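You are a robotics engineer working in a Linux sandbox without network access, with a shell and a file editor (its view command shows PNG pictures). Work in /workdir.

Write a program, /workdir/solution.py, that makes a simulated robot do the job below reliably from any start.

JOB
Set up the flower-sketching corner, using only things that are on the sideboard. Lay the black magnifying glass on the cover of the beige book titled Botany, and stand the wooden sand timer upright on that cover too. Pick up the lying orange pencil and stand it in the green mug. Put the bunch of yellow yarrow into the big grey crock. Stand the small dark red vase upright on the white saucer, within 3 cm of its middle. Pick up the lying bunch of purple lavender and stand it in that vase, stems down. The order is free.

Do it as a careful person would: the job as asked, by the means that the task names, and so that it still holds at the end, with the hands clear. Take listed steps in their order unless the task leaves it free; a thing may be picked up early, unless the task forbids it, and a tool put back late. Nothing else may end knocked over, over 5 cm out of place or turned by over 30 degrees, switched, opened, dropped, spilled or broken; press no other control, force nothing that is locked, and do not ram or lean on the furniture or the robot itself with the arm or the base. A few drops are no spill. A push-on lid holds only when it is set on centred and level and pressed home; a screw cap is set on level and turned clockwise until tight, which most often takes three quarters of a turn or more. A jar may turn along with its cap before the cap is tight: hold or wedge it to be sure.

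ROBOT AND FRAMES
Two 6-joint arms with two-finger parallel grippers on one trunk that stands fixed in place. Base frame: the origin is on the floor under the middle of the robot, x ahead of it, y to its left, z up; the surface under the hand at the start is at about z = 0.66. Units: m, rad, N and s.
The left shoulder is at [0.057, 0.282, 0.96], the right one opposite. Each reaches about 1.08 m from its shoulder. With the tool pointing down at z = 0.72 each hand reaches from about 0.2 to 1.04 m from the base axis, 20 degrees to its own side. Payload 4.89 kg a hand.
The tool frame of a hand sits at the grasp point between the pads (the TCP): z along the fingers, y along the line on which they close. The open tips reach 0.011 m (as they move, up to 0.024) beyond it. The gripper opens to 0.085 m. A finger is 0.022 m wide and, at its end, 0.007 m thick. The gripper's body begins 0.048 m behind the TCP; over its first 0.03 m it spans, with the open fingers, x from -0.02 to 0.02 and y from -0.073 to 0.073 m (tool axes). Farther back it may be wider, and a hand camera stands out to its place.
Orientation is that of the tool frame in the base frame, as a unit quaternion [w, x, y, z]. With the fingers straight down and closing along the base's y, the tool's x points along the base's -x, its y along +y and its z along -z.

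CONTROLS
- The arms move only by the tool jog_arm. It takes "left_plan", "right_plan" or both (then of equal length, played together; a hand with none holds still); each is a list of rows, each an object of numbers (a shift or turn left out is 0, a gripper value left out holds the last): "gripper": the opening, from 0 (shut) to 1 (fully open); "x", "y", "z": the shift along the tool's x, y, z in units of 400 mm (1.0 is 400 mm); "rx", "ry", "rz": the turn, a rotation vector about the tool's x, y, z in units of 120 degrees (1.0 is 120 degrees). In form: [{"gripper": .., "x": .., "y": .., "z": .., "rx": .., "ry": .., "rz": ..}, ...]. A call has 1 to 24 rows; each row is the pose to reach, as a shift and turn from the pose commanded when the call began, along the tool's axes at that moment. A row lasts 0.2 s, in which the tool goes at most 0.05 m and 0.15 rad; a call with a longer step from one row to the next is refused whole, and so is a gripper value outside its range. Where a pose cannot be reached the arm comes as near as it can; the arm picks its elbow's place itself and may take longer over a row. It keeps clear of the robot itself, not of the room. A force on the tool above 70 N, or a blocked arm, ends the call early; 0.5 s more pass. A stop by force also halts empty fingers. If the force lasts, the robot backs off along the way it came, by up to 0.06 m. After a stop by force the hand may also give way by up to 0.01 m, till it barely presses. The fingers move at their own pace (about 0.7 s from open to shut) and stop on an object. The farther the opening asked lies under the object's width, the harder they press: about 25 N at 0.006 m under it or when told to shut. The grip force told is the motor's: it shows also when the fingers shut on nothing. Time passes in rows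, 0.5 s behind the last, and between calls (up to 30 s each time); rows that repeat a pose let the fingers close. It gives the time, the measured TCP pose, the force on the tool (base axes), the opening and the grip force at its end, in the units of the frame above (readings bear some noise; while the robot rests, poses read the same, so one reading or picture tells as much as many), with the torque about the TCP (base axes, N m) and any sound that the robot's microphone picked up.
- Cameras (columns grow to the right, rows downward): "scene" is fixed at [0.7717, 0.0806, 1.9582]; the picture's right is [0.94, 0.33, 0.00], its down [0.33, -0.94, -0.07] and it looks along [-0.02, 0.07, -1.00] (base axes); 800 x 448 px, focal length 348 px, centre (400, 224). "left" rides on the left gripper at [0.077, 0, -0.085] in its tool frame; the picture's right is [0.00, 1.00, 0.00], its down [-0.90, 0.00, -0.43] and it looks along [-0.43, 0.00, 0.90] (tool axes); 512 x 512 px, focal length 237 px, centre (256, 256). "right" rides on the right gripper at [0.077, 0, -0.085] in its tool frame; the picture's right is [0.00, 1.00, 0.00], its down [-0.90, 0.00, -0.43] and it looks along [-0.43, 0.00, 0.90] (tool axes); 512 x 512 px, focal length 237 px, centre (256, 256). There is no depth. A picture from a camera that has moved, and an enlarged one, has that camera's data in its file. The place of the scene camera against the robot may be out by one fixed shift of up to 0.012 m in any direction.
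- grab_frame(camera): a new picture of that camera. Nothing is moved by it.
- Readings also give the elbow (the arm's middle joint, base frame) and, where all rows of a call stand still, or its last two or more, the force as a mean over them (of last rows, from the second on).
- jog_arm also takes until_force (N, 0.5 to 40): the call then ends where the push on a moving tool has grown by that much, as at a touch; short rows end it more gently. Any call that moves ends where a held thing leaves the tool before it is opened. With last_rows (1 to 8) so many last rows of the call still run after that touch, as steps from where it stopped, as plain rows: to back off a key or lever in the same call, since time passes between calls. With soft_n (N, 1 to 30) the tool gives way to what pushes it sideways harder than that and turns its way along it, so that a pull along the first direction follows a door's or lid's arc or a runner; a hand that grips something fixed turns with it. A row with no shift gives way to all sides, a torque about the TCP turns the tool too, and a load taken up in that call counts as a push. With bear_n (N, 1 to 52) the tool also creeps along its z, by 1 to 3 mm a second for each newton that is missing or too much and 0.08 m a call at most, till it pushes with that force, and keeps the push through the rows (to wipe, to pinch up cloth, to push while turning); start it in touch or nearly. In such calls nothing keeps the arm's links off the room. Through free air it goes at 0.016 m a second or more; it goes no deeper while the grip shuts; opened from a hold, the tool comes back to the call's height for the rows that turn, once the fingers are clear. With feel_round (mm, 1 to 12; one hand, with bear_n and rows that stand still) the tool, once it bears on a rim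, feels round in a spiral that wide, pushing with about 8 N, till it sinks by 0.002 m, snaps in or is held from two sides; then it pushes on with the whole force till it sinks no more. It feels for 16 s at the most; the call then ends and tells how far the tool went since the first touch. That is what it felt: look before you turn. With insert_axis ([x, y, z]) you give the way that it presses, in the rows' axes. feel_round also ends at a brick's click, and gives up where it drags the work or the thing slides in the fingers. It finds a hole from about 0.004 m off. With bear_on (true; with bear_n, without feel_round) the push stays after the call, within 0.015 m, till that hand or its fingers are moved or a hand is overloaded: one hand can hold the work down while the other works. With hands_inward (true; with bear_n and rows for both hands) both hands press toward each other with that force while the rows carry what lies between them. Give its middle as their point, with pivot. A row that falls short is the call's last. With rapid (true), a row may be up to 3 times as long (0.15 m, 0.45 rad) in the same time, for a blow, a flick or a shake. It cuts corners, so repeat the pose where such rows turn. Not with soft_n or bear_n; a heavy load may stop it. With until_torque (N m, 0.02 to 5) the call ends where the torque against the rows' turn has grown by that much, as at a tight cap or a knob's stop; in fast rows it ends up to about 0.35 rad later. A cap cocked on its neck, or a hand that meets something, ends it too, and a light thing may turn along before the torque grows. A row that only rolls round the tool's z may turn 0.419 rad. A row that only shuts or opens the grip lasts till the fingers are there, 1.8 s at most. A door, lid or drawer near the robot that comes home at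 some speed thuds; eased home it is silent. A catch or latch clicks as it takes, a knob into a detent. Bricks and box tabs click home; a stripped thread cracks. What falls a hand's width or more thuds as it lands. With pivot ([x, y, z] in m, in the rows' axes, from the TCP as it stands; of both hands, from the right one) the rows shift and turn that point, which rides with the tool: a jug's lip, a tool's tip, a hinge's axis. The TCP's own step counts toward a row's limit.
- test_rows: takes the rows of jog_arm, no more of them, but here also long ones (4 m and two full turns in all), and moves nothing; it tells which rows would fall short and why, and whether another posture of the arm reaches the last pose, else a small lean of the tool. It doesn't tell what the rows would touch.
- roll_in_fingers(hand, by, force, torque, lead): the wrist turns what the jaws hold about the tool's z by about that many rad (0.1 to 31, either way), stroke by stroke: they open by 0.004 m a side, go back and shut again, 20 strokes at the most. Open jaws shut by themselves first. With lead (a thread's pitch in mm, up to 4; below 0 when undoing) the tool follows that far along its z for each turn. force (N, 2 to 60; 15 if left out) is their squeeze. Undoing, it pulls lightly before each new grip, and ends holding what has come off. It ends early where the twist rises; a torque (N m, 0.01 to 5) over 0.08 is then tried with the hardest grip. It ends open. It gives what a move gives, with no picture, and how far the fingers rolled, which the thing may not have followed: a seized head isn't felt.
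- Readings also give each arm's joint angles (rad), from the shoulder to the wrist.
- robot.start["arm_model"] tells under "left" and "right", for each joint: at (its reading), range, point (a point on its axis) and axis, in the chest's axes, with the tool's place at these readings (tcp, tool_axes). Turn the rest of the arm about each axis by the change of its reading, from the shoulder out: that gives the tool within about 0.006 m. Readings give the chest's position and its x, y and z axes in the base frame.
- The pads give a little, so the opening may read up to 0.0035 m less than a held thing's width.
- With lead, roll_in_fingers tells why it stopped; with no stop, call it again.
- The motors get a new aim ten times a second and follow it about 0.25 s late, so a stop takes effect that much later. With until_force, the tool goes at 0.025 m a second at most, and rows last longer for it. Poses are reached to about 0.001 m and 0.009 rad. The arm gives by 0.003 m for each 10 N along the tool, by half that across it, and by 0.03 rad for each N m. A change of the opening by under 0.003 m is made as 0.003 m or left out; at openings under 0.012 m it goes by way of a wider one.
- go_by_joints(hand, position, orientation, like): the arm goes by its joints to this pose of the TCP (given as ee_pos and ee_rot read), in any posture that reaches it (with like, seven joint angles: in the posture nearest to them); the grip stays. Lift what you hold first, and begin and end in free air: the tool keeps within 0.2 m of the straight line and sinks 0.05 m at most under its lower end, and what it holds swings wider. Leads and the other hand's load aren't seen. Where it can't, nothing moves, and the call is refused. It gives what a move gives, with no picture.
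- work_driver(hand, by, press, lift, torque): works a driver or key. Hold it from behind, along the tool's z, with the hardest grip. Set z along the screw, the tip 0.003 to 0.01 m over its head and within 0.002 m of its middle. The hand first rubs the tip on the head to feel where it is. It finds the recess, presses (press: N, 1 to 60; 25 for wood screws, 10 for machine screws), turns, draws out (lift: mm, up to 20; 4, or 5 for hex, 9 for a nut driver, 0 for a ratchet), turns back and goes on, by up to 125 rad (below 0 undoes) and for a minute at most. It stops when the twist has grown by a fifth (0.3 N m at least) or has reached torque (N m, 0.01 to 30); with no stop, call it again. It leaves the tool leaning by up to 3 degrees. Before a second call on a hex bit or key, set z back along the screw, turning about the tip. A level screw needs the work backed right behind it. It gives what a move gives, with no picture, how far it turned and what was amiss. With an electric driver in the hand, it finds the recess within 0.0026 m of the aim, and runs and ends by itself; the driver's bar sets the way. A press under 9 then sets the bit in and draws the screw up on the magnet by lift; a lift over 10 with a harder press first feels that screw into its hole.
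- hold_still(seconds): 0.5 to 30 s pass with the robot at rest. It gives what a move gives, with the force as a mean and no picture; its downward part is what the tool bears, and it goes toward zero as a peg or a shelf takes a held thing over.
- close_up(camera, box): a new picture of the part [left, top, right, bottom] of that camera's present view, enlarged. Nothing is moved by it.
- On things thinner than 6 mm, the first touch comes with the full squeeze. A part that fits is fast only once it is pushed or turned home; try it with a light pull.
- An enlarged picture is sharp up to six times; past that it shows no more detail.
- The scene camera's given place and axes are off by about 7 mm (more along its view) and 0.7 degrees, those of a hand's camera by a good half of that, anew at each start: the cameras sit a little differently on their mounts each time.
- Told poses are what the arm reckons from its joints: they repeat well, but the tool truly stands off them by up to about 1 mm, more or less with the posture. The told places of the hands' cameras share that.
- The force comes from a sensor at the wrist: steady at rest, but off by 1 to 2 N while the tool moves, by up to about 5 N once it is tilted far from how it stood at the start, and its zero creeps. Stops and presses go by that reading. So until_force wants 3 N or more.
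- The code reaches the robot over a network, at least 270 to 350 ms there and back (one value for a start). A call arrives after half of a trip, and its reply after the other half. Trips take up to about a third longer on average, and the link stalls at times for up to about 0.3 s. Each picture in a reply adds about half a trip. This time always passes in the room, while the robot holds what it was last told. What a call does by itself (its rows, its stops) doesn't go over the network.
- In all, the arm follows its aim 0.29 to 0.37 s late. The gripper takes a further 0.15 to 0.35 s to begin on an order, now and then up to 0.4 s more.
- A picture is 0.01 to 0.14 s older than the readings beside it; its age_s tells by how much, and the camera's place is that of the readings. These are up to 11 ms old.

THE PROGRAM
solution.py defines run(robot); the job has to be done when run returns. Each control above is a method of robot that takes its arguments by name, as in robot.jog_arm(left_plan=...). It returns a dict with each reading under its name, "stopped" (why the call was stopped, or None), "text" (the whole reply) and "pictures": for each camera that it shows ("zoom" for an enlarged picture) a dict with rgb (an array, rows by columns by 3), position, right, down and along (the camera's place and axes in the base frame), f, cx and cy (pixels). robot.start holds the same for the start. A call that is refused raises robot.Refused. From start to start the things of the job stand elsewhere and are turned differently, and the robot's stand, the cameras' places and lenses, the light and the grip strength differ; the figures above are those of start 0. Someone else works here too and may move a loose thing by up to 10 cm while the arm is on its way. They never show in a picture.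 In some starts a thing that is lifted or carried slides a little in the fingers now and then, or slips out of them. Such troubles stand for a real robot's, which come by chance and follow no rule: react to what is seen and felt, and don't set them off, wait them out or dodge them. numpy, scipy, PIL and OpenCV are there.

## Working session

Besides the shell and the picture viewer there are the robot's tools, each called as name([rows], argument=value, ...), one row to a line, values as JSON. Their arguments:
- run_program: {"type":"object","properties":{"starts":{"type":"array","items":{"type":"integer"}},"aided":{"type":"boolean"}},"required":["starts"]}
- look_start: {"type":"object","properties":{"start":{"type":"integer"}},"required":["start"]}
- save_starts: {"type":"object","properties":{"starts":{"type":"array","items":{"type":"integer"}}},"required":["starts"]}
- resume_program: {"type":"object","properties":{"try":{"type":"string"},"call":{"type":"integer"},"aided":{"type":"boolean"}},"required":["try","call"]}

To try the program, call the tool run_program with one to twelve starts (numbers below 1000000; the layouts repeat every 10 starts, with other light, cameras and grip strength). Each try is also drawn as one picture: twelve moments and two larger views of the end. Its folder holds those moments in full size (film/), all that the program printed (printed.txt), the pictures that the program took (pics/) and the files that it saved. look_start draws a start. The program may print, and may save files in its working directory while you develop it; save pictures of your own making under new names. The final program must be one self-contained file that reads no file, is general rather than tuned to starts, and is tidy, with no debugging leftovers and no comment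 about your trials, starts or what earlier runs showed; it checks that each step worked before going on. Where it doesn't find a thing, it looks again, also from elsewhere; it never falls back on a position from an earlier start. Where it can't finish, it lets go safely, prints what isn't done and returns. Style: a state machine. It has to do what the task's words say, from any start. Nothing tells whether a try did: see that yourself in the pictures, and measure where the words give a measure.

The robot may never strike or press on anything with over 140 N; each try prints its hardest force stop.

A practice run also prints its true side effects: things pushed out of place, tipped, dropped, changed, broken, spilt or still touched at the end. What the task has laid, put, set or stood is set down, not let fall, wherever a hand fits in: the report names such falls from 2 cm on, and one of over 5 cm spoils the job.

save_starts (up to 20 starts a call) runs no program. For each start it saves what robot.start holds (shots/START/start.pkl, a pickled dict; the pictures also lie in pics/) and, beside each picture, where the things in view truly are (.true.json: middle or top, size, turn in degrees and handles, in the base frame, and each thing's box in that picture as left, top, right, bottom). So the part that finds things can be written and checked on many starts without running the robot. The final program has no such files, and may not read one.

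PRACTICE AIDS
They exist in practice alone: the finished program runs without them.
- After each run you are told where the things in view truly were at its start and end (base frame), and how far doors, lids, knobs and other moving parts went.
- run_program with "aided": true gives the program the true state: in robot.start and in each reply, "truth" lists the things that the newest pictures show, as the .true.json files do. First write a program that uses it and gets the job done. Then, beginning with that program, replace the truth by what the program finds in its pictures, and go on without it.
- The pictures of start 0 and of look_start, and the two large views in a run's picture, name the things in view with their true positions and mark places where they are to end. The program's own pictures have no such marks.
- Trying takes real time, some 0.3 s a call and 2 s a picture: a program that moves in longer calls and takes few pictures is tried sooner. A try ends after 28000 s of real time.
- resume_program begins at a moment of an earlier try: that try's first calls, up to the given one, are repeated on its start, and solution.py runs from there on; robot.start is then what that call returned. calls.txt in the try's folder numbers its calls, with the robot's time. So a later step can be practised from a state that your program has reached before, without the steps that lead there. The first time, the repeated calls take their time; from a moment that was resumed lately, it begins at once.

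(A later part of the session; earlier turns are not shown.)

```bash
cd /workdir; cat src/65_crew.py
```

```text
# ---------------------------------------------------------------- moving about and looking

def must(stopped):
    if stopped:
        raise Setback(stopped)


def corners_round(point, half):
    return [point + half * side for side in np.vstack([np.eye(3), -np.eye(3)])]


class Skills:
    """What the states are made of: safe moves, ways to look at things, and the work of the fingers."""

    def __init__(self, robot):
        self.rig, self.rng = Rig(robot), np.random.default_rng(0)
        self.scene, self.parking, self.held = None, {}, {}

    def planner(self):
        return Planner(self.scene, {arm: self.rig.joints(arm) for arm in ARMS})

    def go(self, arm, q):
        """Moves the arm to a posture; what it holds stays over the top where that can be."""
        start, transfer = self.rig.joints(arm), self.held.get(arm)
        if np.abs(start - q).max() < 0.01:
            return
        if transfer:
            space = self.planner().space(arm, self.rig.opening(arm), [transfer.name], load_of(transfer.name, transfer.grasp))
            upright = None if transfer.name in LENGTH else transfer.grasp.R[2]
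            corners = space.route(start, q, self.rng, upright, 0.09) or space.route(start, q, self.rng, upright, margin=0.012)
        else:
            space = self.planner().space(arm, self.rig.opening(arm))
            corners = space.route(start, q, self.rng) or space.route(start, q, self.rng, margin=0.01)
        if corners is None:
            raise Setback(f"no free way for the {arm} arm")
        must(self.rig.travel(arm, corners, 0.028 if transfer else 0.042))

    def park(self, arm):
        self.go(arm, self.parking[arm])

    def aim_camera(self, arm, poses, costs):
        """Takes the empty hand to the best of these poses, and tells whether it got there."""
        start, space = self.rig.joints(arm), self.planner().space(arm, self.rig.opening(arm))
        q = np.vstack([joints_for(arm, poses, flip) for flip in (1, -1)])
        rough = np.tile(costs, 2) + 0.15 * np.abs(q - start).sum(axis=1) + 1.5 * (q[:, 4] * start[4] < 0)
        best = np.argsort(rough)[:min(300, np.count_nonzero(~np.isnan(rough)))]
        room = space.room(q[best])
        for k in sorted(np.flatnonzero(room > 0.025), key=lambda k: rough[best[k]] + strain(q[best[k]], room[k] / 2))[:3]:
            corners = space.route(self.rig.joints(arm), q[best[k]], self.rng)
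            if corners and not self.rig.travel(arm, corners, 0.042):
                return True
        return False

    def watch(self, arm, targets, avoided, elevation, half):
        """A close picture of the targets by the empty hand's camera, from across the avoided lines of sight."""
        middle, tilt = np.mean(targets, axis=0), np.arccos(elevation)
        poses = [pose for distance in (0.3, 0.42, 0.55) for pose in viewpoints(middle, distance, tilt * np.array([0.5, 0.8, 1.05]))]
        eyes = np.array([(pose @ CAMERA_MOUNT).p for pose in poses])
        sights = unit(eyes - middle)
        costs = 3 * np.linalg.norm(eyes - middle, axis=1) + 3 * np.abs(sights[:, 2] - elevation)
        for line in avoided:
            costs += 4 * (sights @ unit(line)) ** 2 + 2 * (sights[:, :2] @ unit(line)[:2]) ** 2
        centres, radii = self.rig.balls(other(arm))
        if "crock" in self.scene.things and gap(middle, self.scene.things["crock"].p) > 0.1:
            centres = np.vstack([centres, self.scene.things["crock"].p + np.outer([0.08, 0.14, 0.2], UP)])
            radii = np.append(radii, [0.105] * 3)
        for target in targets:
            costs += 4 * blocked(eyes, target + 0.02 * unit(eyes - target), centres, radii + 0.008)
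        if self.rig.opening(arm) < 0.07:
            self.rig.set_opening(arm, FULL_OPENING)
        if not self.aim_camera(arm, poses, costs):
            return []
        return [self.rig.look_closely(self.rig.look(arm), corners_round(middle, half))]

    def glimpses(self, arm, point):
        """Ever more pictures of a place: by the hand as it stands, by the scene camera, then from two new sides."""
        if arm:
            yield self.rig.look(arm)
        yield self.rig.look_closely(self.rig.look("scene"), corners_round(point, 0.2))
        free, avoided = [arm for arm in ARMS if arm not in self.held], []
        for _ in range(2 * bool(free)):
            watcher = arm if arm in free else min(free, key=lambda arm: gap(shoulder(arm), point))
            for view in self.watch(watcher, [point], avoided, 0.92, 0.22):
                avoided.append(view.pose.p - point)
                yield view

    def relocate(self, name, arm, known=()):
        """Looks for a thing round where it was, notes where it is, and returns how far it has moved."""
        old, views = self.scene.things[name], list(known)
        new = find_near(name, views, old) if views else None
        middle = old.apply([LOOKS[name].middle, 0, CROCK_HEIGHT if name == "crock" else 0.04])
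        glimpses = self.glimpses(arm, middle)
        while new is None:
            views.append(next(glimpses, None))
            if views[-1] is None:
                raise Missing(name)
            new = find_near(name, views[-1:], old) or (len(views) > 1 and find_near(name, views, old)) or None
        self.scene.things[name] = new
        return displacement(name, old, new)

    def has_gone(self, name, arm):
        """Whether the thing's place shows without it, to this hand's camera or else to the scene camera."""
        pose = self.scene.things[name]
        for view in islice(self.glimpses(arm, pose.p), 2):
            found = match_in_place(name, view, pose, 0.1)
            if found.visible > 0.3:
                return found.fit < 0.6 * LOOKS[name].least
        return False

    def overview(self):
        """The scene camera's pictures of the whole top, with the empty hands out of the way."""
        for arm in ARMS:
            if arm not in self.held:
                self.park(arm)
        whole, board = self.rig.look("scene"), self.scene.board
        edges = np.linspace(board.ends[0] - 0.1, board.ends[1] - 0.15, 4)
        return [whole] + [self.rig.look_closely(whole, [board.point(u, v, h) for u in pair for v in (0, -board.depth) for h in (0, 0.12)])
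                          for pair in zip(edges, edges[1:])]

    def sweep(self, arm, shifts, yaws):
        """Pictures by the hand from above the top, at these distances to its own side."""
        board, views = self.scene.board, []
        self.park(other(arm))
        middle = board.local(np.array([0.45, 0.22 * SIDE[arm]]))[0]
        for shift, yaw in zip(shifts, yaws):
            poses = viewpoints(board.point(middle + shift * SIDE[arm], -0.26), 0.42, [0.0, 0.25])
            costs = np.array([20 * (1 + pose.R[2, 2]) + 2 * (1 + pose.R[:, 0] @ heading(yaw)) for pose in poses])
            if self.aim_camera(arm, poses, costs):
                views.append(self.rig.look(arm))
        return views

    def feel_for_top(self, arm, pose, grip):
        """Lowers the open fingers till they touch the top, and returns the grasp pose at the height felt."""
        rig = self.rig
        spare = grip.tip_height + tip_depth(pose.R, grip.width) - tip_depth(pose.R, grip.opening)
        touch = pose.shifted(-spare * UP)
        rig.move(arm, pose.shifted(max(0.004 - spare, 0) * UP), 0.005, until_force=5)
        for _ in range(2):
            if not rig.move(arm, touch.shifted(-0.007 * UP), 0.001, until_force=4):
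                raise Setback("the top was not felt")
            error = rig.pose(arm).p[2] - touch.p[2]
            if error < 0.004:
                break
        else:
            raise Setback("a finger landed on something")
        must(rig.move(arm, pose.shifted(error * UP), 0.004))
        return pose.shifted(error * UP)

    def squeeze_gently(self, arm, asked, narrowest):
        """Closes in the smallest steps till the squeeze holds a bunch, which is far less than what breaks it."""
        rig = self.rig
        for _ in range(14):
            if rig.set_opening(arm, asked):
                continue
            if rig.squeeze(arm) >= 6.5 or asked < narrowest:
                return
            if rig.squeeze(arm) > 2.5:
                rig.set_opening(arm, asked + 0.0035)
                asked -= 0.0014
            else:
                asked -= 0.00305

    def close_on(self, arm, grip):
        rig = self.rig
        if grip.gentle:
            self.squeeze_gently(arm, grip.width - 0.001, grip.width - 0.018)
        else:
            rig.set_opening(arm, 0.0)
        if abs(rig.opening(arm) - grip.width) > (0.017 if grip.gentle else 0.004) or rig.squeeze(arm) < 3:
            raise Setback("the fingers did not close on the thing as expected")

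    def holds(self, arm):
        """Whether the fingers still have the thing; a grip that has gone slack is tightened by a step."""
        rig, grip = self.rig, GRIP[self.held[arm].hold]
        for _ in range(2):
            if grip.gentle and rig.squeeze(arm) < 3:
                rig.set_opening(arm, rig.asked[arm] - 0.00305)
        return rig.squeeze(arm) > 1.5 and rig.opening(arm) > 0.5 * grip.width

    def check_hold(self, arm):
        if not self.holds(arm):
            raise Setback("the thing has left the fingers")

    def lower(self, arm, pose, beyond):
        """Lowers the held thing to the pose, or a little beyond, till it is borne. Returns the height left to go.

        The force reading wavers while the arm moves, so an early stop counts only if it comes twice at one height.
        """
        rig, limit, last = self.rig, 4.0, np.inf
        for goal, pace in ((pose.shifted(0.008 * UP), 0.004), (pose.shifted(-beyond * UP), 0.0012)):
            while rig.move(arm, goal, pace, until_force=limit):
                self.check_hold(arm)
                left = rig.pose(arm).p[2] - pose.p[2]
                if left < 0.003 or last - left < 0.002:
                    return left
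                limit, last = min(limit + 1.0, 7.0), left
        return rig.pose(arm).p[2] - pose.p[2]

    def release(self, arm):
        """Opens the fingers and draws the hand back."""
        rig, transfer = self.rig, self.held.pop(arm)
        self.scene.things[transfer.name] = rig.pose(arm) @ transfer.grasp.inverse()
        rig.set_opening(arm, rig.opening(arm) + 0.018)
        rig.move(arm, rig.aim[arm].backed(RETREAT), 0.012)
```

```bash
cd /workdir; cat src/70_job.py
```

```text
# ---------------------------------------------------------------- the job

class State(Enum):
    (SURVEY, CHOOSE, SEARCH, APPROACH, GRASP, CARRY, HAND_OVER, ALIGN, SET_DOWN, CHECK, RECOVER, PUT_BACK, REVIEW,
     DONE) = range(14)


LEEWAY = {"lavender": 0.002, "pencil": 0.008, "yarrow": 0.03}       # how far a lower end may be off as it goes in
BEYOND = {"lavender": 0.003, "pencil": 0.016, "yarrow": 0.012}      # how far below its holder's floor it is felt for
LEAST_DEPTH = {"lavender": 0.05, "pencil": 0.03, "yarrow": 0.05}    # how far above its holder's floor it may be let go


class Job(Skills):
    """The state machine. Each state's method returns the next state or raises Setback."""

    FAILURES, STEPS = 6, 400

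    def __init__(self, robot):
        super().__init__(robot)
        self.failures = dict.fromkeys([*HOLDER, *HOLDER.values()], 0)
        self.transfer, self.wanted, self.given_up, self.reviews = None, None, set(), 0

    def run(self):
        state = State.SURVEY
        for step in range(self.STEPS + 10):
            if step == self.STEPS:
                self.given_up.update(HOLDER)
                state = State.PUT_BACK if self.held else State.REVIEW
            try:
                state = getattr(self, state.name.lower())()
            except Setback as setback:
                print(f"{state.name.lower()}: {setback}")
                self.wanted = setback.name if isinstance(setback, Missing) else None
                state = State.DONE if state in (State.SURVEY, State.REVIEW) else State.RECOVER
            if state is State.DONE:
                break
        for name in HOLDER:
            if self.scene is None or name not in self.scene.placed:
                print("Not done:", WORDS[name])

    def survey(self):
        """Finds the sideboard, the cameras' true places, and the things."""
        rig = self.rig
        views = [rig.view_of(camera, rig.robot.start["pictures"][camera]) for camera in ("scene", *ARMS)]
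        board = find_board(views, SURFACE_HEIGHT)
        spots = [board.point(u, v) for u in np.arange(board.ends[0] - 0.15, board.ends[1], 0.12) for v in (-0.1, -0.25, -0.38)]
        spots = [spot for spot in spots if min(gap(spot, shoulder(arm)) for arm in ARMS) > 0.36]
        self.scene = Scene(board, clutter=[(*spot[:2], -1, 0.1, board.z + 0.25) for spot in spots])
        for arm in ARMS:
            self.parking[arm] = parking_posture(self.planner().space(arm, FULL_OPENING), arm, views[0].pose.p)
        for arm in ARMS:
            views += self.sweep(arm, (0.12, 0.0, -0.12), (1.3, -1.3, 0.3))
        views += self.overview()
        rig.camera_error = calibrate(views, board)
        views = [view.corrected(rig.camera_error[view.camera]) for view in views]
        self.scene.board = board = find_board(views, SURFACE_HEIGHT)
        for name in LOOKS:
            self.note(name, views)
        places_along = [board.local(pose.p)[0] + side for pose in self.scene.things.values() for side in (-0.1, 0.1)]
        board.ends = (min(board.ends[0], *places_along), max(board.ends[1], *places_along))
        self.scene.clutter = find_clutter(views, self.scene)
        return State.CHOOSE

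    def note(self, name, views):
        """Searches the views for a thing, on the top and on the book, and tells whether it was found."""
        scene, board = self.scene, self.scene.board
        heights = [BOOK_TOP] if name == "book" else [0.0, BOOK_TOP] if name in BODY else [0.0]
        for height in heights:
            pose = find_anywhere(name, views, board, board.z + height)
            if pose and name in BODY and abs(scene.support(name, pose) - pose.p[2]) > 0.001:
                pose = find_near(name, views, Pose(at_height(pose.p, scene.support(name, pose)), pose.R), 0.05)
            if pose:
                scene.things[name] = pose
                return True
        return False

    def choose(self):
        """Picks the next thing whose holder is ready, and a way to take it there."""
        scene, present = self.scene, {arm: self.rig.joints(arm) for arm in ARMS}
        for name, holder in HOLDER.items():
            if name in scene.placed or {name, holder} & self.given_up or (holder in HOLDER and holder not in scene.placed):
                continue
            self.wanted = next((needed for needed in (name, holder) if needed not in scene.things), None)
            if self.wanted:
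                return State.SEARCH
            if name not in LENGTH and scene.rests_in_place(name):
                scene.placed.add(name)
                continue
            transfers = Planner(scene, self.parking).transfers(name, "stems" if name == "yarrow" else name, present)
            if transfers:
                self.transfer = transfers[self.failures[name] // 2 % len(transfers)]
                scene.things[name] = self.transfer.thing
                return State.APPROACH
        return State.REVIEW

    def search(self):
        """Looks all over the sideboard for a thing that is not where it was."""
        name, scene = self.wanted, self.scene
        scene.things.pop(name, None)
        scene.placed -= {name} | {held for held in HOLDER if HOLDER[held] == name}
        views = self.overview()
        for arm in (None, *ARMS):
            if arm:
                views += self.sweep(arm, (0.3, 0.1, -0.1), (0.3, -0.6, 1.0))
            if self.note(name, views):
                scene.clutter = [tube for tube in scene.clutter
                                 if all(gap(tube, own) > own[3] + 0.03 for own in tubes_of(name, scene.things[name]))]
                return State.CHOOSE
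        if name in LENGTH and HOLDER[name] in scene.things and self.is_in_place(name, None):
            scene.things[name] = scene.things[HOLDER[name]]
            scene.placed.add(name)
        else:
            print(f"the {name} cannot be found")
            self.given_up.add(name)
        return State.CHOOSE

    def approach(self):
        """Takes the open hand over the thing and looks at it from there."""
        transfer, rig = self.transfer, self.rig
        name, arm = transfer.name, transfer.arm
        if not self.held:
            self.park(other(arm))
        self.go(arm, transfer.q_hover)
        if transfer.hold == "heads":
            rig.set_opening(arm, FULL_OPENING)
            self.check_hold(other(arm))
            self.scene.things[name] = find_heads(rig.look(arm), self.scene.things[name]) or self.scene.things[name]
        else:
            rig.set_opening(arm, FULL_OPENING if rig.opening(arm) > 0.08 else GRIP[transfer.hold].opening)
            if self.relocate(name, arm) > 0.015:
                return State.CHOOSE
            self.go(arm, transfer.q_hover)
        must(rig.set_opening(arm, GRIP[transfer.hold].opening))
        return State.GRASP

    def reach_down(self):
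        """Lowers the open fingers round the thing. Returns the tool's pose."""
        rig, name, arm, grip = self.rig, self.transfer.name, self.transfer.arm, GRIP[self.transfer.hold]
        pose = self.scene.things[name] @ self.transfer.grasp
        must(rig.move(arm, pose.backed(0.05), 0.015))
        if self.held or not self.has_gone(name, arm):
            if grip.tip_height is None:
                must(rig.move(arm, pose, 0.005, until_force=5))
            else:
                pose = self.feel_for_top(arm, pose, grip)
            if self.held or not self.has_gone(name, arm):
                return pose
        raise Setback(f"the {name} has been moved")

    def grasp(self):
        """Closes the fingers on the thing, has the other hand let go of it if need be, and lifts it."""
        rig, transfer = self.rig, self.transfer
        name, arm, grip = transfer.name, transfer.arm, GRIP[transfer.hold]
        pose = self.reach_down()
        self.close_on(arm, grip)
        thing = self.scene.things[name]
        if grip.gentle and not self.held:
            thing = find_gripped(name, rig.look(arm), thing)
        transfer.grasp = thing.inverse() @ pose
        if self.held:
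            self.release(other(arm))
        self.held[arm] = transfer
        self.check_hold(arm)
        must(rig.move(arm, pose.shifted(0.015 * UP), 0.005))
        must(rig.move(arm, pose.shifted(LIFT * UP), 0.014))
        self.check_hold(arm)
        return State.CARRY

    def carry(self):
        """Takes the thing to just above its place, or to where the other hand takes it over."""
        transfer = self.transfer
        name, arm = transfer.name, transfer.arm
        down = self.planner().set_down(name, transfer.hold, arm, transfer.grasp, self.rig.joints(arm))
        if down is None or transfer.hold == "heads":
            self.park(other(arm))
            down = self.planner().set_down(name, transfer.hold, arm, transfer.grasp, self.rig.joints(arm))
        if down is None:
            self.failures[name] += 1
            return State.PUT_BACK
        transfer.set_down = down
        self.go(arm, down.q_above)
        self.check_hold(arm)
        return State.HAND_OVER if transfer.hold == "stems" else State.ALIGN

    def hand_over(self):
        name, giver = self.transfer.name, self.transfer.arm
        self.scene.things[name] = self.held_pose()
        takeover = self.planner().takeover(name, giver, self.rig.joints(giver), self.transfer.grasp)
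        if takeover is None:
            raise Setback("the other hand cannot take over")
        self.transfer = takeover
        return State.APPROACH

    def align(self):
        """Sees where the holder is now, and how a long thing hangs in the fingers, and corrects for both."""
        rig, transfer = self.rig, self.transfer
        name, arm, holder = transfer.name, transfer.arm, HOLDER[transfer.name]
        views, sights = self.watch_lower_end() if name in LENGTH else ([], [])
        for _ in range(4):
            tool, before, grasp, off = rig.pose(arm), self.scene.things[holder], transfer.grasp, 0.0
            if sights:
                thing = hanging_pose(name, sights, self.held_pose(), tool)
                off = float(np.linalg.norm(thing.p - self.held_pose().p))
                grasp = thing.inverse() @ tool if off > LEEWAY[name] else grasp
            self.relocate(holder, arm, views)
            shift = self.scene.things[holder].p - before.p
            down = self.planner().corrected(transfer, grasp, shift)
            transfer.grasp = grasp
            if down is None or np.linalg.norm(shift) > 0.02 or np.linalg.norm(down.above.p - tool.p) > 0.05:
                return State.CARRY
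            transfer.set_down = down
            must(rig.move(arm, down.above, 0.008))
            if not sights or max(off, np.linalg.norm(shift)) < 2 * LEEWAY[name]:
                return State.SET_DOWN
            views = [rig.look_closely(rig.look(other(arm)), corners_round(self.held_pose().p, 0.12))]
            sights = self.sights(views)
        raise Setback(f"the {name} does not keep still")

    def held_pose(self):
        return self.rig.pose(self.transfer.arm) @ self.transfer.grasp.inverse()

    def sights(self, views):
        name, tool = self.transfer.name, self.rig.pose(self.transfer.arm)
        return list(filter(None, (sight_lower_end(name, view, self.held_pose(), tool) for view in views)))

    def watch_lower_end(self):
        """Pictures by the other hand and what they show: across the pads, and for the lavender from a second side."""
        name, arm, tool = self.transfer.name, self.transfer.arm, self.rig.pose(self.transfer.arm)
        end = self.held_pose().apply(AXIS_HEIGHT[name] * UP)
        needed = 2 if name == "lavender" else 1
        first = tool.R[:, {"yarrow": 0, "lavender": 1, "pencil": 2}[name]]
        views, sights = [], []
        for _ in range(2 * needed):
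            avoided = [view.pose.p - end for view in views] or [first]
            new = self.watch(other(arm), [end + 0.04 * UP, end - 0.03 * UP], avoided, 0.55, 0.12)
            views, sights = views + new, sights + self.sights(new)
            if len(sights) >= needed or not new:
                break
        if name == "lavender" and len(sights) < needed:
            raise Setback("the other hand cannot see the lavender's stems")
        self.check_hold(arm)
        return views, sights

    def set_down(self):
        """Lowers the thing till it is borne and, if its holder is still there, lets go."""
        name, arm, holder = self.transfer.name, self.transfer.arm, HOLDER[self.transfer.name]
        self.lower_into_place()
        if self.has_gone(holder, other(arm) if name in LENGTH else arm):
            must(self.rig.move(arm, self.transfer.set_down.above, 0.008))
            if self.relocate(holder, arm) > 0.01:
                return State.CARRY
            self.lower_into_place()
        self.release(arm)
        return State.CHECK

    def lower_into_place(self):
        name, arm = self.transfer.name, self.transfer.arm
        if self.lower(arm, self.transfer.set_down.pose, BEYOND.get(name, 0.008)) > LEAST_DEPTH.get(name, 0.025):
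            raise Setback(f"the {name} met something on its way down")

    def check(self):
        """Makes sure by sight that the thing is in its place."""
        name, arm = self.transfer.name, self.transfer.arm
        if name not in LENGTH:
            pose = self.scene.things[name]
            self.scene.things[name] = Pose(at_height(pose.p, self.scene.support(name, pose)), turn(azimuth(pose.R[:, 0]) * UP))
        if self.is_in_place(name, arm):
            self.scene.placed.add(name)
            return State.CHOOSE
        raise Missing(name)

    def is_in_place(self, name, arm):
        if name not in LENGTH:
            self.relocate(name, arm)
            return self.scene.rests_in_place(name)
        holder = self.scene.things[HOLDER[name]]
        self.scene.placed.add(name)
        seen = any(shows_in_holder(name, view, holder) for view in self.glimpses(arm, holder.p + LENGTH[name] * UP))
        self.scene.placed.discard(name)
        return seen

    def recover(self):
        """After a setback: frees the hands, and goes on with what is still held or looks for what is not."""
        rig, transfer = self.rig, self.transfer
        name = transfer.name if transfer else self.wanted
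        self.failures[name] += 1
        if self.failures[name] >= self.FAILURES:
            self.given_up.add(name)
        if self.failures[name] >= 3 * self.FAILURES:
            return State.DONE
        for arm in [arm for arm in self.held if not self.holds(arm)]:
            self.scene.things[name] = rig.pose(arm) @ self.held.pop(arm).grasp.inverse()
        self.draw_back(transfer)
        if self.held:
            self.transfer = next(iter(self.held.values()))
            return State.PUT_BACK if self.wanted or name in self.given_up or self.failures[name] % 3 == 0 else State.CARRY
        self.wanted = self.wanted or name
        return State.SEARCH

    def draw_back(self, transfer):
        """Takes the hand straight back out of a tight place."""
        rig, arm = self.rig, transfer.arm
        tool, down = rig.pose(arm), transfer.set_down
        if arm in self.held:
            if gap(tool.p, down.above.p) < 0.08 and tool.p[2] < down.above.p[2]:
                rig.move(arm, down.above, 0.008)
            elif tool.p[2] < self.scene.board.z + LIFT:
                rig.move(arm, tool.shifted(LIFT * UP), 0.01)
            return
        rig.set_opening(arm, max(rig.opening(arm), GRIP[transfer.hold].opening))
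        if self.planner().space(arm, rig.opening(arm)).room(rig.joints(arm))[0] < 0.02:
            rig.move(arm, tool.backed(RETREAT), 0.012, until_force=10)

    def put_back(self):
        """Sets the held thing down on a free part of the top."""
        arm, transfer = next(iter(self.held.items()))
        self.park(other(arm))
        down = self.planner().put_back(transfer, self.rig.joints(arm))
        if down:
            self.go(arm, down.q_above)
        self.lower(arm, down.pose if down else Pose(at_height(self.rig.pose(arm).p, self.scene.board.z), self.rig.aim[arm].R), 0.008)
        self.release(arm)
        if self.wanted:
            self.scene.things.pop(self.wanted, None)
        self.wanted = transfer.name
        return State.SEARCH

    def review(self):
        """With the hands out of the way, makes sure that all that was placed is still there."""
        scene = self.scene
        for arm in ARMS:
            self.park(arm)
        self.reviews += 1
        for name in [name for name in HOLDER if name in scene.placed and (name, True) != ("vase", "lavender" in scene.placed)]:
            try:
                there = self.is_in_place(name, None)
            except Missing:
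                there = False
            if there:
                scene.placed.add(name)
            elif self.reviews < 3:
                self.wanted = name
                return State.SEARCH
            else:
                scene.placed.discard(name)
        for arm in ARMS:
            self.park(arm)
        return State.DONE


def run(robot):
    Job(robot).run()
```

```bash
cd /workdir; cat src/60_grasp.py
```

```text
# ---------------------------------------------------------------- grasps and set-downs

@dataclass(frozen=True)
class Grip:
    """How the fingers take a thing: their opening beforehand, its width between the pads, and the tips' height."""
    opening: float
    width: float
    tip_height: float = None
    gentle: bool = False


# The yarrow is lifted by its fanned stems and passed to the other hand, which takes its heads and so can lower it
# to the crock's floor.
GRIP = {"magnifier": Grip(0.035, 0.007, 0.0008), "timer": Grip(0.06, 0.0335), "vase": Grip(0.062, 0.0355),
        "pencil": Grip(0.026, 0.008, -0.0004), "lavender": Grip(0.064, 0.046, -0.0004, gentle=True),
        "stems": Grip(0.074, 0.053, -0.0004, gentle=True), "heads": Grip(0.08, 0.037, gentle=True)}
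# Where along a lying thing the pads go, and the cost of each lean of the tool toward its upper end (degrees).
LYING_GRASP = {"magnifier": (0.05, {0: 0.0, 10: 0.7, -10: 0.7, 20: 1.4, -20: 1.4, 35: 3.0, -35: 3.0}),
               "pencil": (0.125, {0: 0.0, 10: 0.7, 20: 1.4, -10: 2.0}),
               "lavender": (0.175, {10: 0.0, 20: 0.2, 0: 0.2, 30: 0.4, -10: 2.0}),
               "stems": (0.13, {10: 0.0, 0: 0.4, 20: 0.4})}
SIDE_LEANS = {0: 0.0, 5: 1.5, -5: 1.5, 9: 3.0, -9: 3.0}
HOVER, LIFT, RETREAT = 0.11, 0.07, 0.07
PENCIL_REVERSED = Pose(LENGTH["pencil"] * X_AXIS, turn(np.pi * UP))
YAWS = np.radians(np.arange(0, 360, 15))


def tip_depth(R, opening):
    """How far the lowest edge of the finger tips lies below the TCP."""
    return -R[2, 2] * finger_reach(opening) + 0.011 * abs(R[2, 0]) + (opening / 2 + 0.006) * abs(R[2, 1])


def lying_grasp(hold, at, lean, side_lean, camera_side):
    """The tool leans toward the thing's upper end; the pads' edge on that side crosses the thing at `at`."""
    grip = GRIP[hold]
    R = turn(side_lean * X_AXIS) @ axes(-np.cos(lean) * UP - np.sin(lean) * X_AXIS, camera_side * X_AXIS)
    contact = np.array([at - 0.011 / np.cos(lean), 0, 0.01 if hold == "lavender" else 0.004])
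    return Pose(contact + R[:, 2] / R[2, 2] * (grip.tip_height + tip_depth(R, grip.width) - contact[2]), R)


def grasps(hold):
    """Tool poses in the thing's frame, each with a cost."""
    if hold in ("timer", "vase"):
        height = {"timer": TIMER_HEIGHT - 0.006, "vase": VASE_HEIGHT - 0.004}[hold]
        return [(1.5 * abs(lean), Pose(height * UP, turn(yaw * UP) @ turn(lean * Y_AXIS) @ axes(-UP, X_AXIS)))
                for lean in np.radians([0, 20, -20, 40, -40]) for yaw in YAWS]
    if hold == "heads":
        return [(abs(lean), Pose(HEADS, turn(lean * UP) @ axes(-X_AXIS, side * Y_AXIS)))
                for lean in np.radians([0, 14, -14, 27, -27, 36, -36]) for side in (1, -1)]
    at, leans = LYING_GRASP[hold]
    return [(leans[lean] + SIDE_LEANS[aside] + (GRIP[hold].gentle and side > 0), lying_grasp(hold, at, *np.radians([lean, aside]), side))
            for lean, aside, side in product(leans, SIDE_LEANS, (1, -1))]


def stood(name, foot, yaw, lean):
    """The pose of a lying thing that is stood with its lower end at foot, leaning away from the hand."""
    R = turn(yaw * UP) @ turn((lean - np.pi / 2) * Y_AXIS)
    return Pose(foot - AXIS_HEIGHT[name] * R[:, 2], R)


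def places(name, hold, arm, scene):
    """Poses in which the thing is in its place, or is offered to the other hand, each with a cost."""
    board, holder = scene.board, scene.things[HOLDER[name]]
    if hold == "stems":
        middle = board.local(np.array([0.5, 0.0]))[0]
        spots = [(cost, board.point(middle + u, v, 0.1)) for u in (0.0, 0.1, -0.1) for cost, v in ((0, -0.29), (0.5, -0.37))]
        return [(cost + 1 + SIDE[arm] * np.sin(yaw), stood(name, spot, yaw, 0.0)) for cost, spot in spots for yaw in YAWS]
    if HOLDER[name] == "book":
        middle = np.array([(LENS_TO_END - LENS_RADIUS) / 2 if name == "magnifier" else 0, 0, 0])
        spots = [(20 * (abs(x) + abs(y) - 0.035), holder.apply([x, y, 0])) for x in (0, -0.02, 0.02) for y in (-0.035, 0.035, -0.055, 0.055)]
        poses = [(cost, Pose(spot, turn(yaw * UP)) @ Pose(-middle, np.eye(3))) for cost, spot in spots for yaw in YAWS]
        return [(cost + 25 * abs(pose.R @ middle @ holder.R[:, 1]), pose) for cost, pose in poses
                if scene.on_cover(pose.apply(BODY[name][:, :3]), BODY[name][:, 3].max() + 0.012)]
    if name == "vase":
        return [(0.0, Pose(holder.p + SAUCER_FLOOR * UP, turn(yaw * UP))) for yaw in YAWS]
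    if name == "pencil":
        return [(abs(lean - 0.3), stood(name, holder.p + MUG_FLOOR * UP - 0.04 * lean * heading(yaw), yaw, lean))
                for lean in (0.3, 0.15, 0.0) for yaw in YAWS]
    if name == "lavender":
        return [(0.0, stood(name, holder.p + VASE_FLOOR * UP, yaw, 0.0)) for yaw in YAWS]
    return [(abs(lean), stood(name, holder.p + CROCK_FLOOR * UP - 0.19 * np.sin(lean) * heading(yaw), yaw, lean))
            for yaw in YAWS for lean in (0.0, 0.15, -0.15)]


def resting_places(name, board):
    """Poses anywhere on the top in which to put a thing back, each with a cost."""
    spots = [board.point(u, v) for u in np.arange(board.ends[0] + 0.2, board.ends[1] - 0.2, 0.07) for v in (-0.17, -0.25, -0.33)]
    turns = [(3 * abs(rise), turn(yaw * UP) @ turn(-rise * Y_AXIS)) for yaw in YAWS[::2]
             for rise in ((0.0, 0.3, -0.3, 0.7) if name in LENGTH else (0.0,))]
    body, poses = BODY[name], []
    for cost, R in turns:
        centres = body[:, :3] @ R.T
        offset = at_height(-centres.mean(axis=0), -(centres[:, 2] - body[:, 3]).min())
        poses += [(cost, Pose(spot + offset, R)) for spot in spots]
    return poses


def load_of(name, grasp):
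    """Balls in the tool frame that cover the held thing."""
    return np.column_stack([grasp.inverse().apply(BODY[name][:, :3]), BODY[name][:, 3]])


def entries(name, hold, arm, scene, pose, grasp):
    """Tool poses clear of the holder from which a straight move leads to the set-down, the best first."""
    if hold == "stems":
        return [pose]
    rim = {"yarrow": CROCK_HEIGHT, "lavender": VASE_HEIGHT, "pencil": MUG_HEIGHT}.get(name, 0.02)
    foot = (pose @ grasp.inverse()).p
    rise = scene.things[HOLDER[name]].p[2] + rim + 0.03 - foot[2]
    toward_arm = np.cross(UP, unit(at_height(shoulder(arm) - foot, 0)))
    leans = [turn(angle * toward_arm) for angle in ((0.0, 0.2, 0.4) if name == "yarrow" else (0.0,))]
    return [Pose(foot + rise * UP + lean @ (pose.p - foot), lean @ pose.R) for lean in leans]


def strain(q, room):
    """A cost for postures that are tight, stretched or near a joint's limit."""
    limits = np.minimum(q - JOINT_LOW, JOINT_HIGH - q).min(axis=-1)
    return (2 * ramp(room, 0.03, 0.0) + ramp(limits, 0.35, 0.0) + ramp(np.abs(q[..., 4]), 0.6, 0.2)
            + ramp(q[..., 2], 0.9, 0.25))


@dataclass
class SetDown:
    """The tool's pose at which it lets go, and the pose and posture from which it gets there on a straight way."""
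    cost: float
    pose: Pose
    above: Pose
    q_above: np.ndarray


@dataclass
class Transfer:
    """A way to take one thing to its place; the grasp is given in the thing's frame."""
    name: str
    hold: str
    arm: str
    cost: float
    thing: Pose
    grasp: Pose
    q_hover: np.ndarray
    set_down: SetDown


class Planner:
    """Chooses among grasps and set-downs, with the idle arm taken to stand in the given postures."""

    def __init__(self, scene, idle):
        self.scene, self.idle = scene, idle

    def space(self, arm, opening, without=(), load=None):
        return Space(self.scene.board, self.scene.tubes(without), arm, self.idle[other(arm)], opening, load)

    def supposing(self, name, pose):
        return Planner(replace(self.scene, things={**self.scene.things, name: pose}), self.idle)

    def beneath(self, name):
        """The thing itself and what it rests on: the pads may touch these."""
        height = self.scene.things[name].p[2] - self.scene.board.z
        return [name, "book"] if abs(height - BOOK_TOP) < 0.005 else [name]

    def transfers(self, name, hold, present, count=3):
        """The best few transfers, cheapest first; present gives the posture of each arm that may be used."""
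        thing, grip = self.scene.things[name], GRIP[hold]
        frames = [thing, thing @ PENCIL_REVERSED] if name == "pencil" else [thing]
        options = [(cost, frame, grasp) for frame in frames for cost, grasp in grasps(hold)]
        poses = [frame @ grasp for _, frame, grasp in options]
        ranked = []
        for arm in present:
            for flip in (1, -1):
                q = joints_for(arm, poses, flip)
                room = self.space(arm, grip.opening, self.beneath(name)).room(q, touching=True)
                cost = strain(q, room) + 0.12 * np.abs(q - present[arm]).sum(axis=1) + (flip * present[arm][4] < 0)
                ranked += [(options[k][0] + cost[k], arm, flip, k) for k in np.flatnonzero(room > 0.002)]
        found, tried = [], {}
        for cost, arm, flip, k in sorted(ranked):
            tried[arm, flip] = tried.get((arm, flip), 0) + 1
            if len(found) >= count and cost > sorted(t.cost for t in found)[count - 1] or tried[arm, flip] > 12:
                continue
            transfer = self._complete(name, hold, arm, flip, cost, *options[k][1:])
            found += [transfer] if transfer else []
        return sorted(found, key=lambda transfer: transfer.cost)[:count]

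    def _complete(self, name, hold, arm, flip, cost, thing, grasp):
        pose, grip, without = thing @ grasp, GRIP[hold], self.beneath(name)
        q_in, room_in = self.space(arm, grip.opening, without).track(pose.line_to(pose.backed(HOVER), 0.02), flip, True)
        q_up, room_up = self.space(arm, grip.width, without).track(pose.line_to(pose.shifted(LIFT * UP), 0.02), flip, True)
        down = self.set_down(name, hold, arm, grasp, q_up[-1]) if min(room_in, room_up) > 0.002 else None
        return down and Transfer(name, hold, arm, cost + down.cost, thing, grasp, q_in[-1], down)

    def _spaces(self, name, hold, arm, grasp, without):
        """The space of the hand as it opens, and as it carries the thing."""
        opened = self.space(arm, min(GRIP[hold].width + 0.016, FULL_OPENING), [name] + ["book"] * ("book" in without))
        return opened, self.space(arm, GRIP[hold].width, [name, *without], load_of(name, grasp))

    @staticmethod
    def _holders(name):
        """What the carried thing comes to touch; the yarrow has to pass the crock's rim."""
        return [] if name == "yarrow" else [HOLDER[name], HOLDER.get(HOLDER[name])]

    @staticmethod
    def _ranked(arm, options, spaces, start):
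        """The best of the tool poses (cost, pose) at which the hand has room, in the wrist posture of start."""
        q = joints_for(arm, [pose for _, pose in options], np.sign(start[4]))
        rough = np.array([cost for cost, _ in options]) + 0.2 * np.abs(q - start).sum(axis=1)
        usable = np.flatnonzero(~np.isnan(rough))
        if not len(usable):
            return []
        chain = arm_chain(arm, q[usable])
        room = np.min([space.hand_room(chain["p"], chain["R"], True)[0] for space in spaces], axis=0)
        costs = rough[usable] + strain(q[usable], room)
        return [(costs[k], options[usable[k]][1]) for k in np.argsort(costs) if room[k] > 0.002][:25]

    @staticmethod
    def _checked(cost, pose, above, spaces, flip):
        """The set-down, if the way in and the way back are free."""
        if spaces[0].track(pose.line_to(pose.backed(RETREAT), 0.02), flip, True)[1] < 0.002:
            return None
        q, room = spaces[1].track(pose.line_to(above, 0.02), flip, True)
        return SetDown(cost, pose, above, q[-1]) if room > 0.002 and q[-1, 2] > 0.45 else None

    def set_down(self, name, hold, arm, grasp, start):
        """The best set-down for a held thing, or None."""
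        spaces = self._spaces(name, hold, arm, grasp, self._holders(name))
        options = [(cost, place @ grasp) for cost, place in places(name, hold, arm, self.scene)]
        for cost, pose in self._ranked(arm, options, spaces, start):
            for above in entries(name, hold, arm, self.scene, pose, grasp):
                down = self._checked(cost, pose, above, spaces, np.sign(start[4]))
                if down and (hold != "stems" or self.takeover(name, arm, down.q_above, grasp)):
                    return down
        return None

    def corrected(self, transfer, grasp, shift):
        """The transfer's set-down for a changed grasp and a shifted holder, or None."""
        down, change = transfer.set_down, transfer.grasp.inverse() @ grasp
        spaces = self._spaces(transfer.name, transfer.hold, transfer.arm, grasp, self._holders(transfer.name))
        pose, above = (pose.shifted(shift) @ change for pose in (down.pose, down.above))
        return self._checked(down.cost, pose, above, spaces, np.sign(down.q_above[4]))

    def put_back(self, transfer, start):
        """A set-down on any free part of the top, or None."""
        spaces = self._spaces(transfer.name, transfer.hold, transfer.arm, transfer.grasp, [])
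        options = [(cost, place @ transfer.grasp) for cost, place in resting_places(transfer.name, self.scene.board)]
        downs = (self._checked(cost, pose, pose.shifted(LIFT * UP), spaces, np.sign(start[4]))
                 for cost, pose in self._ranked(transfer.arm, options, spaces, start))
        return next(filter(None, downs), None)

    def takeover(self, name, giver, q, grasp):
        """A transfer by which the other hand takes the yarrow from the giver in that posture, or None."""
        planner = Planner(self.scene, {**self.idle, giver: q}).supposing(name, tool_poses(giver, q)[0] @ grasp.inverse())
        return next(iter(planner.transfers(name, "heads", {other(giver): self.idle[other(giver)]}, 1)), None)


def parking_posture(space, arm, eye):
    """A raised and folded posture that has room and hides little of the top from a camera at eye."""
    q = np.array([[swing, lean, bend, lean + bend, np.pi / 2, roll] for swing in (-0.6, -0.9, -1.2, -1.5)
                  for lean, bend in ((-0.55, 2.0), (-0.5, 1.6), (-0.4, 1.3)) for roll in (0.0, -1.0, 1.0)])
    top = board_grid(space.board, 0.04).points(space.board.z + 0.05).reshape(-1, 3)
    hidden = np.array([blocked(eye, top, *arm_balls(arm, row)).mean() for row in q])
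    return q[np.argmin(hidden + 5 * ramp(space.room(q), 0.07, 0.0) + 0.01 * np.abs(q - [-0.9, -0.5, 1.6, 1.1, 1.6, 0]).sum(axis=1))]


SIGHT = unit([-0.15, 0.0, 1.0])         # the tool direction in which the fingers leave the camera a wide view


def viewpoints(target, distance, tilts):
    """Tool poses from which the hand's camera sees the target from that far, with the tool tilted by these angles."""
    leans = [turn(tilt * heading(a)) for tilt in tilts for a in (YAWS[::2] if tilt else [0.0])]
    turns = [lean @ axes(-UP, heading(yaw)) for lean in leans for yaw in YAWS[::2]]
    return [Pose(target - R @ (distance * SIGHT + CAMERA_MOUNT.p), R) for R in turns]
```

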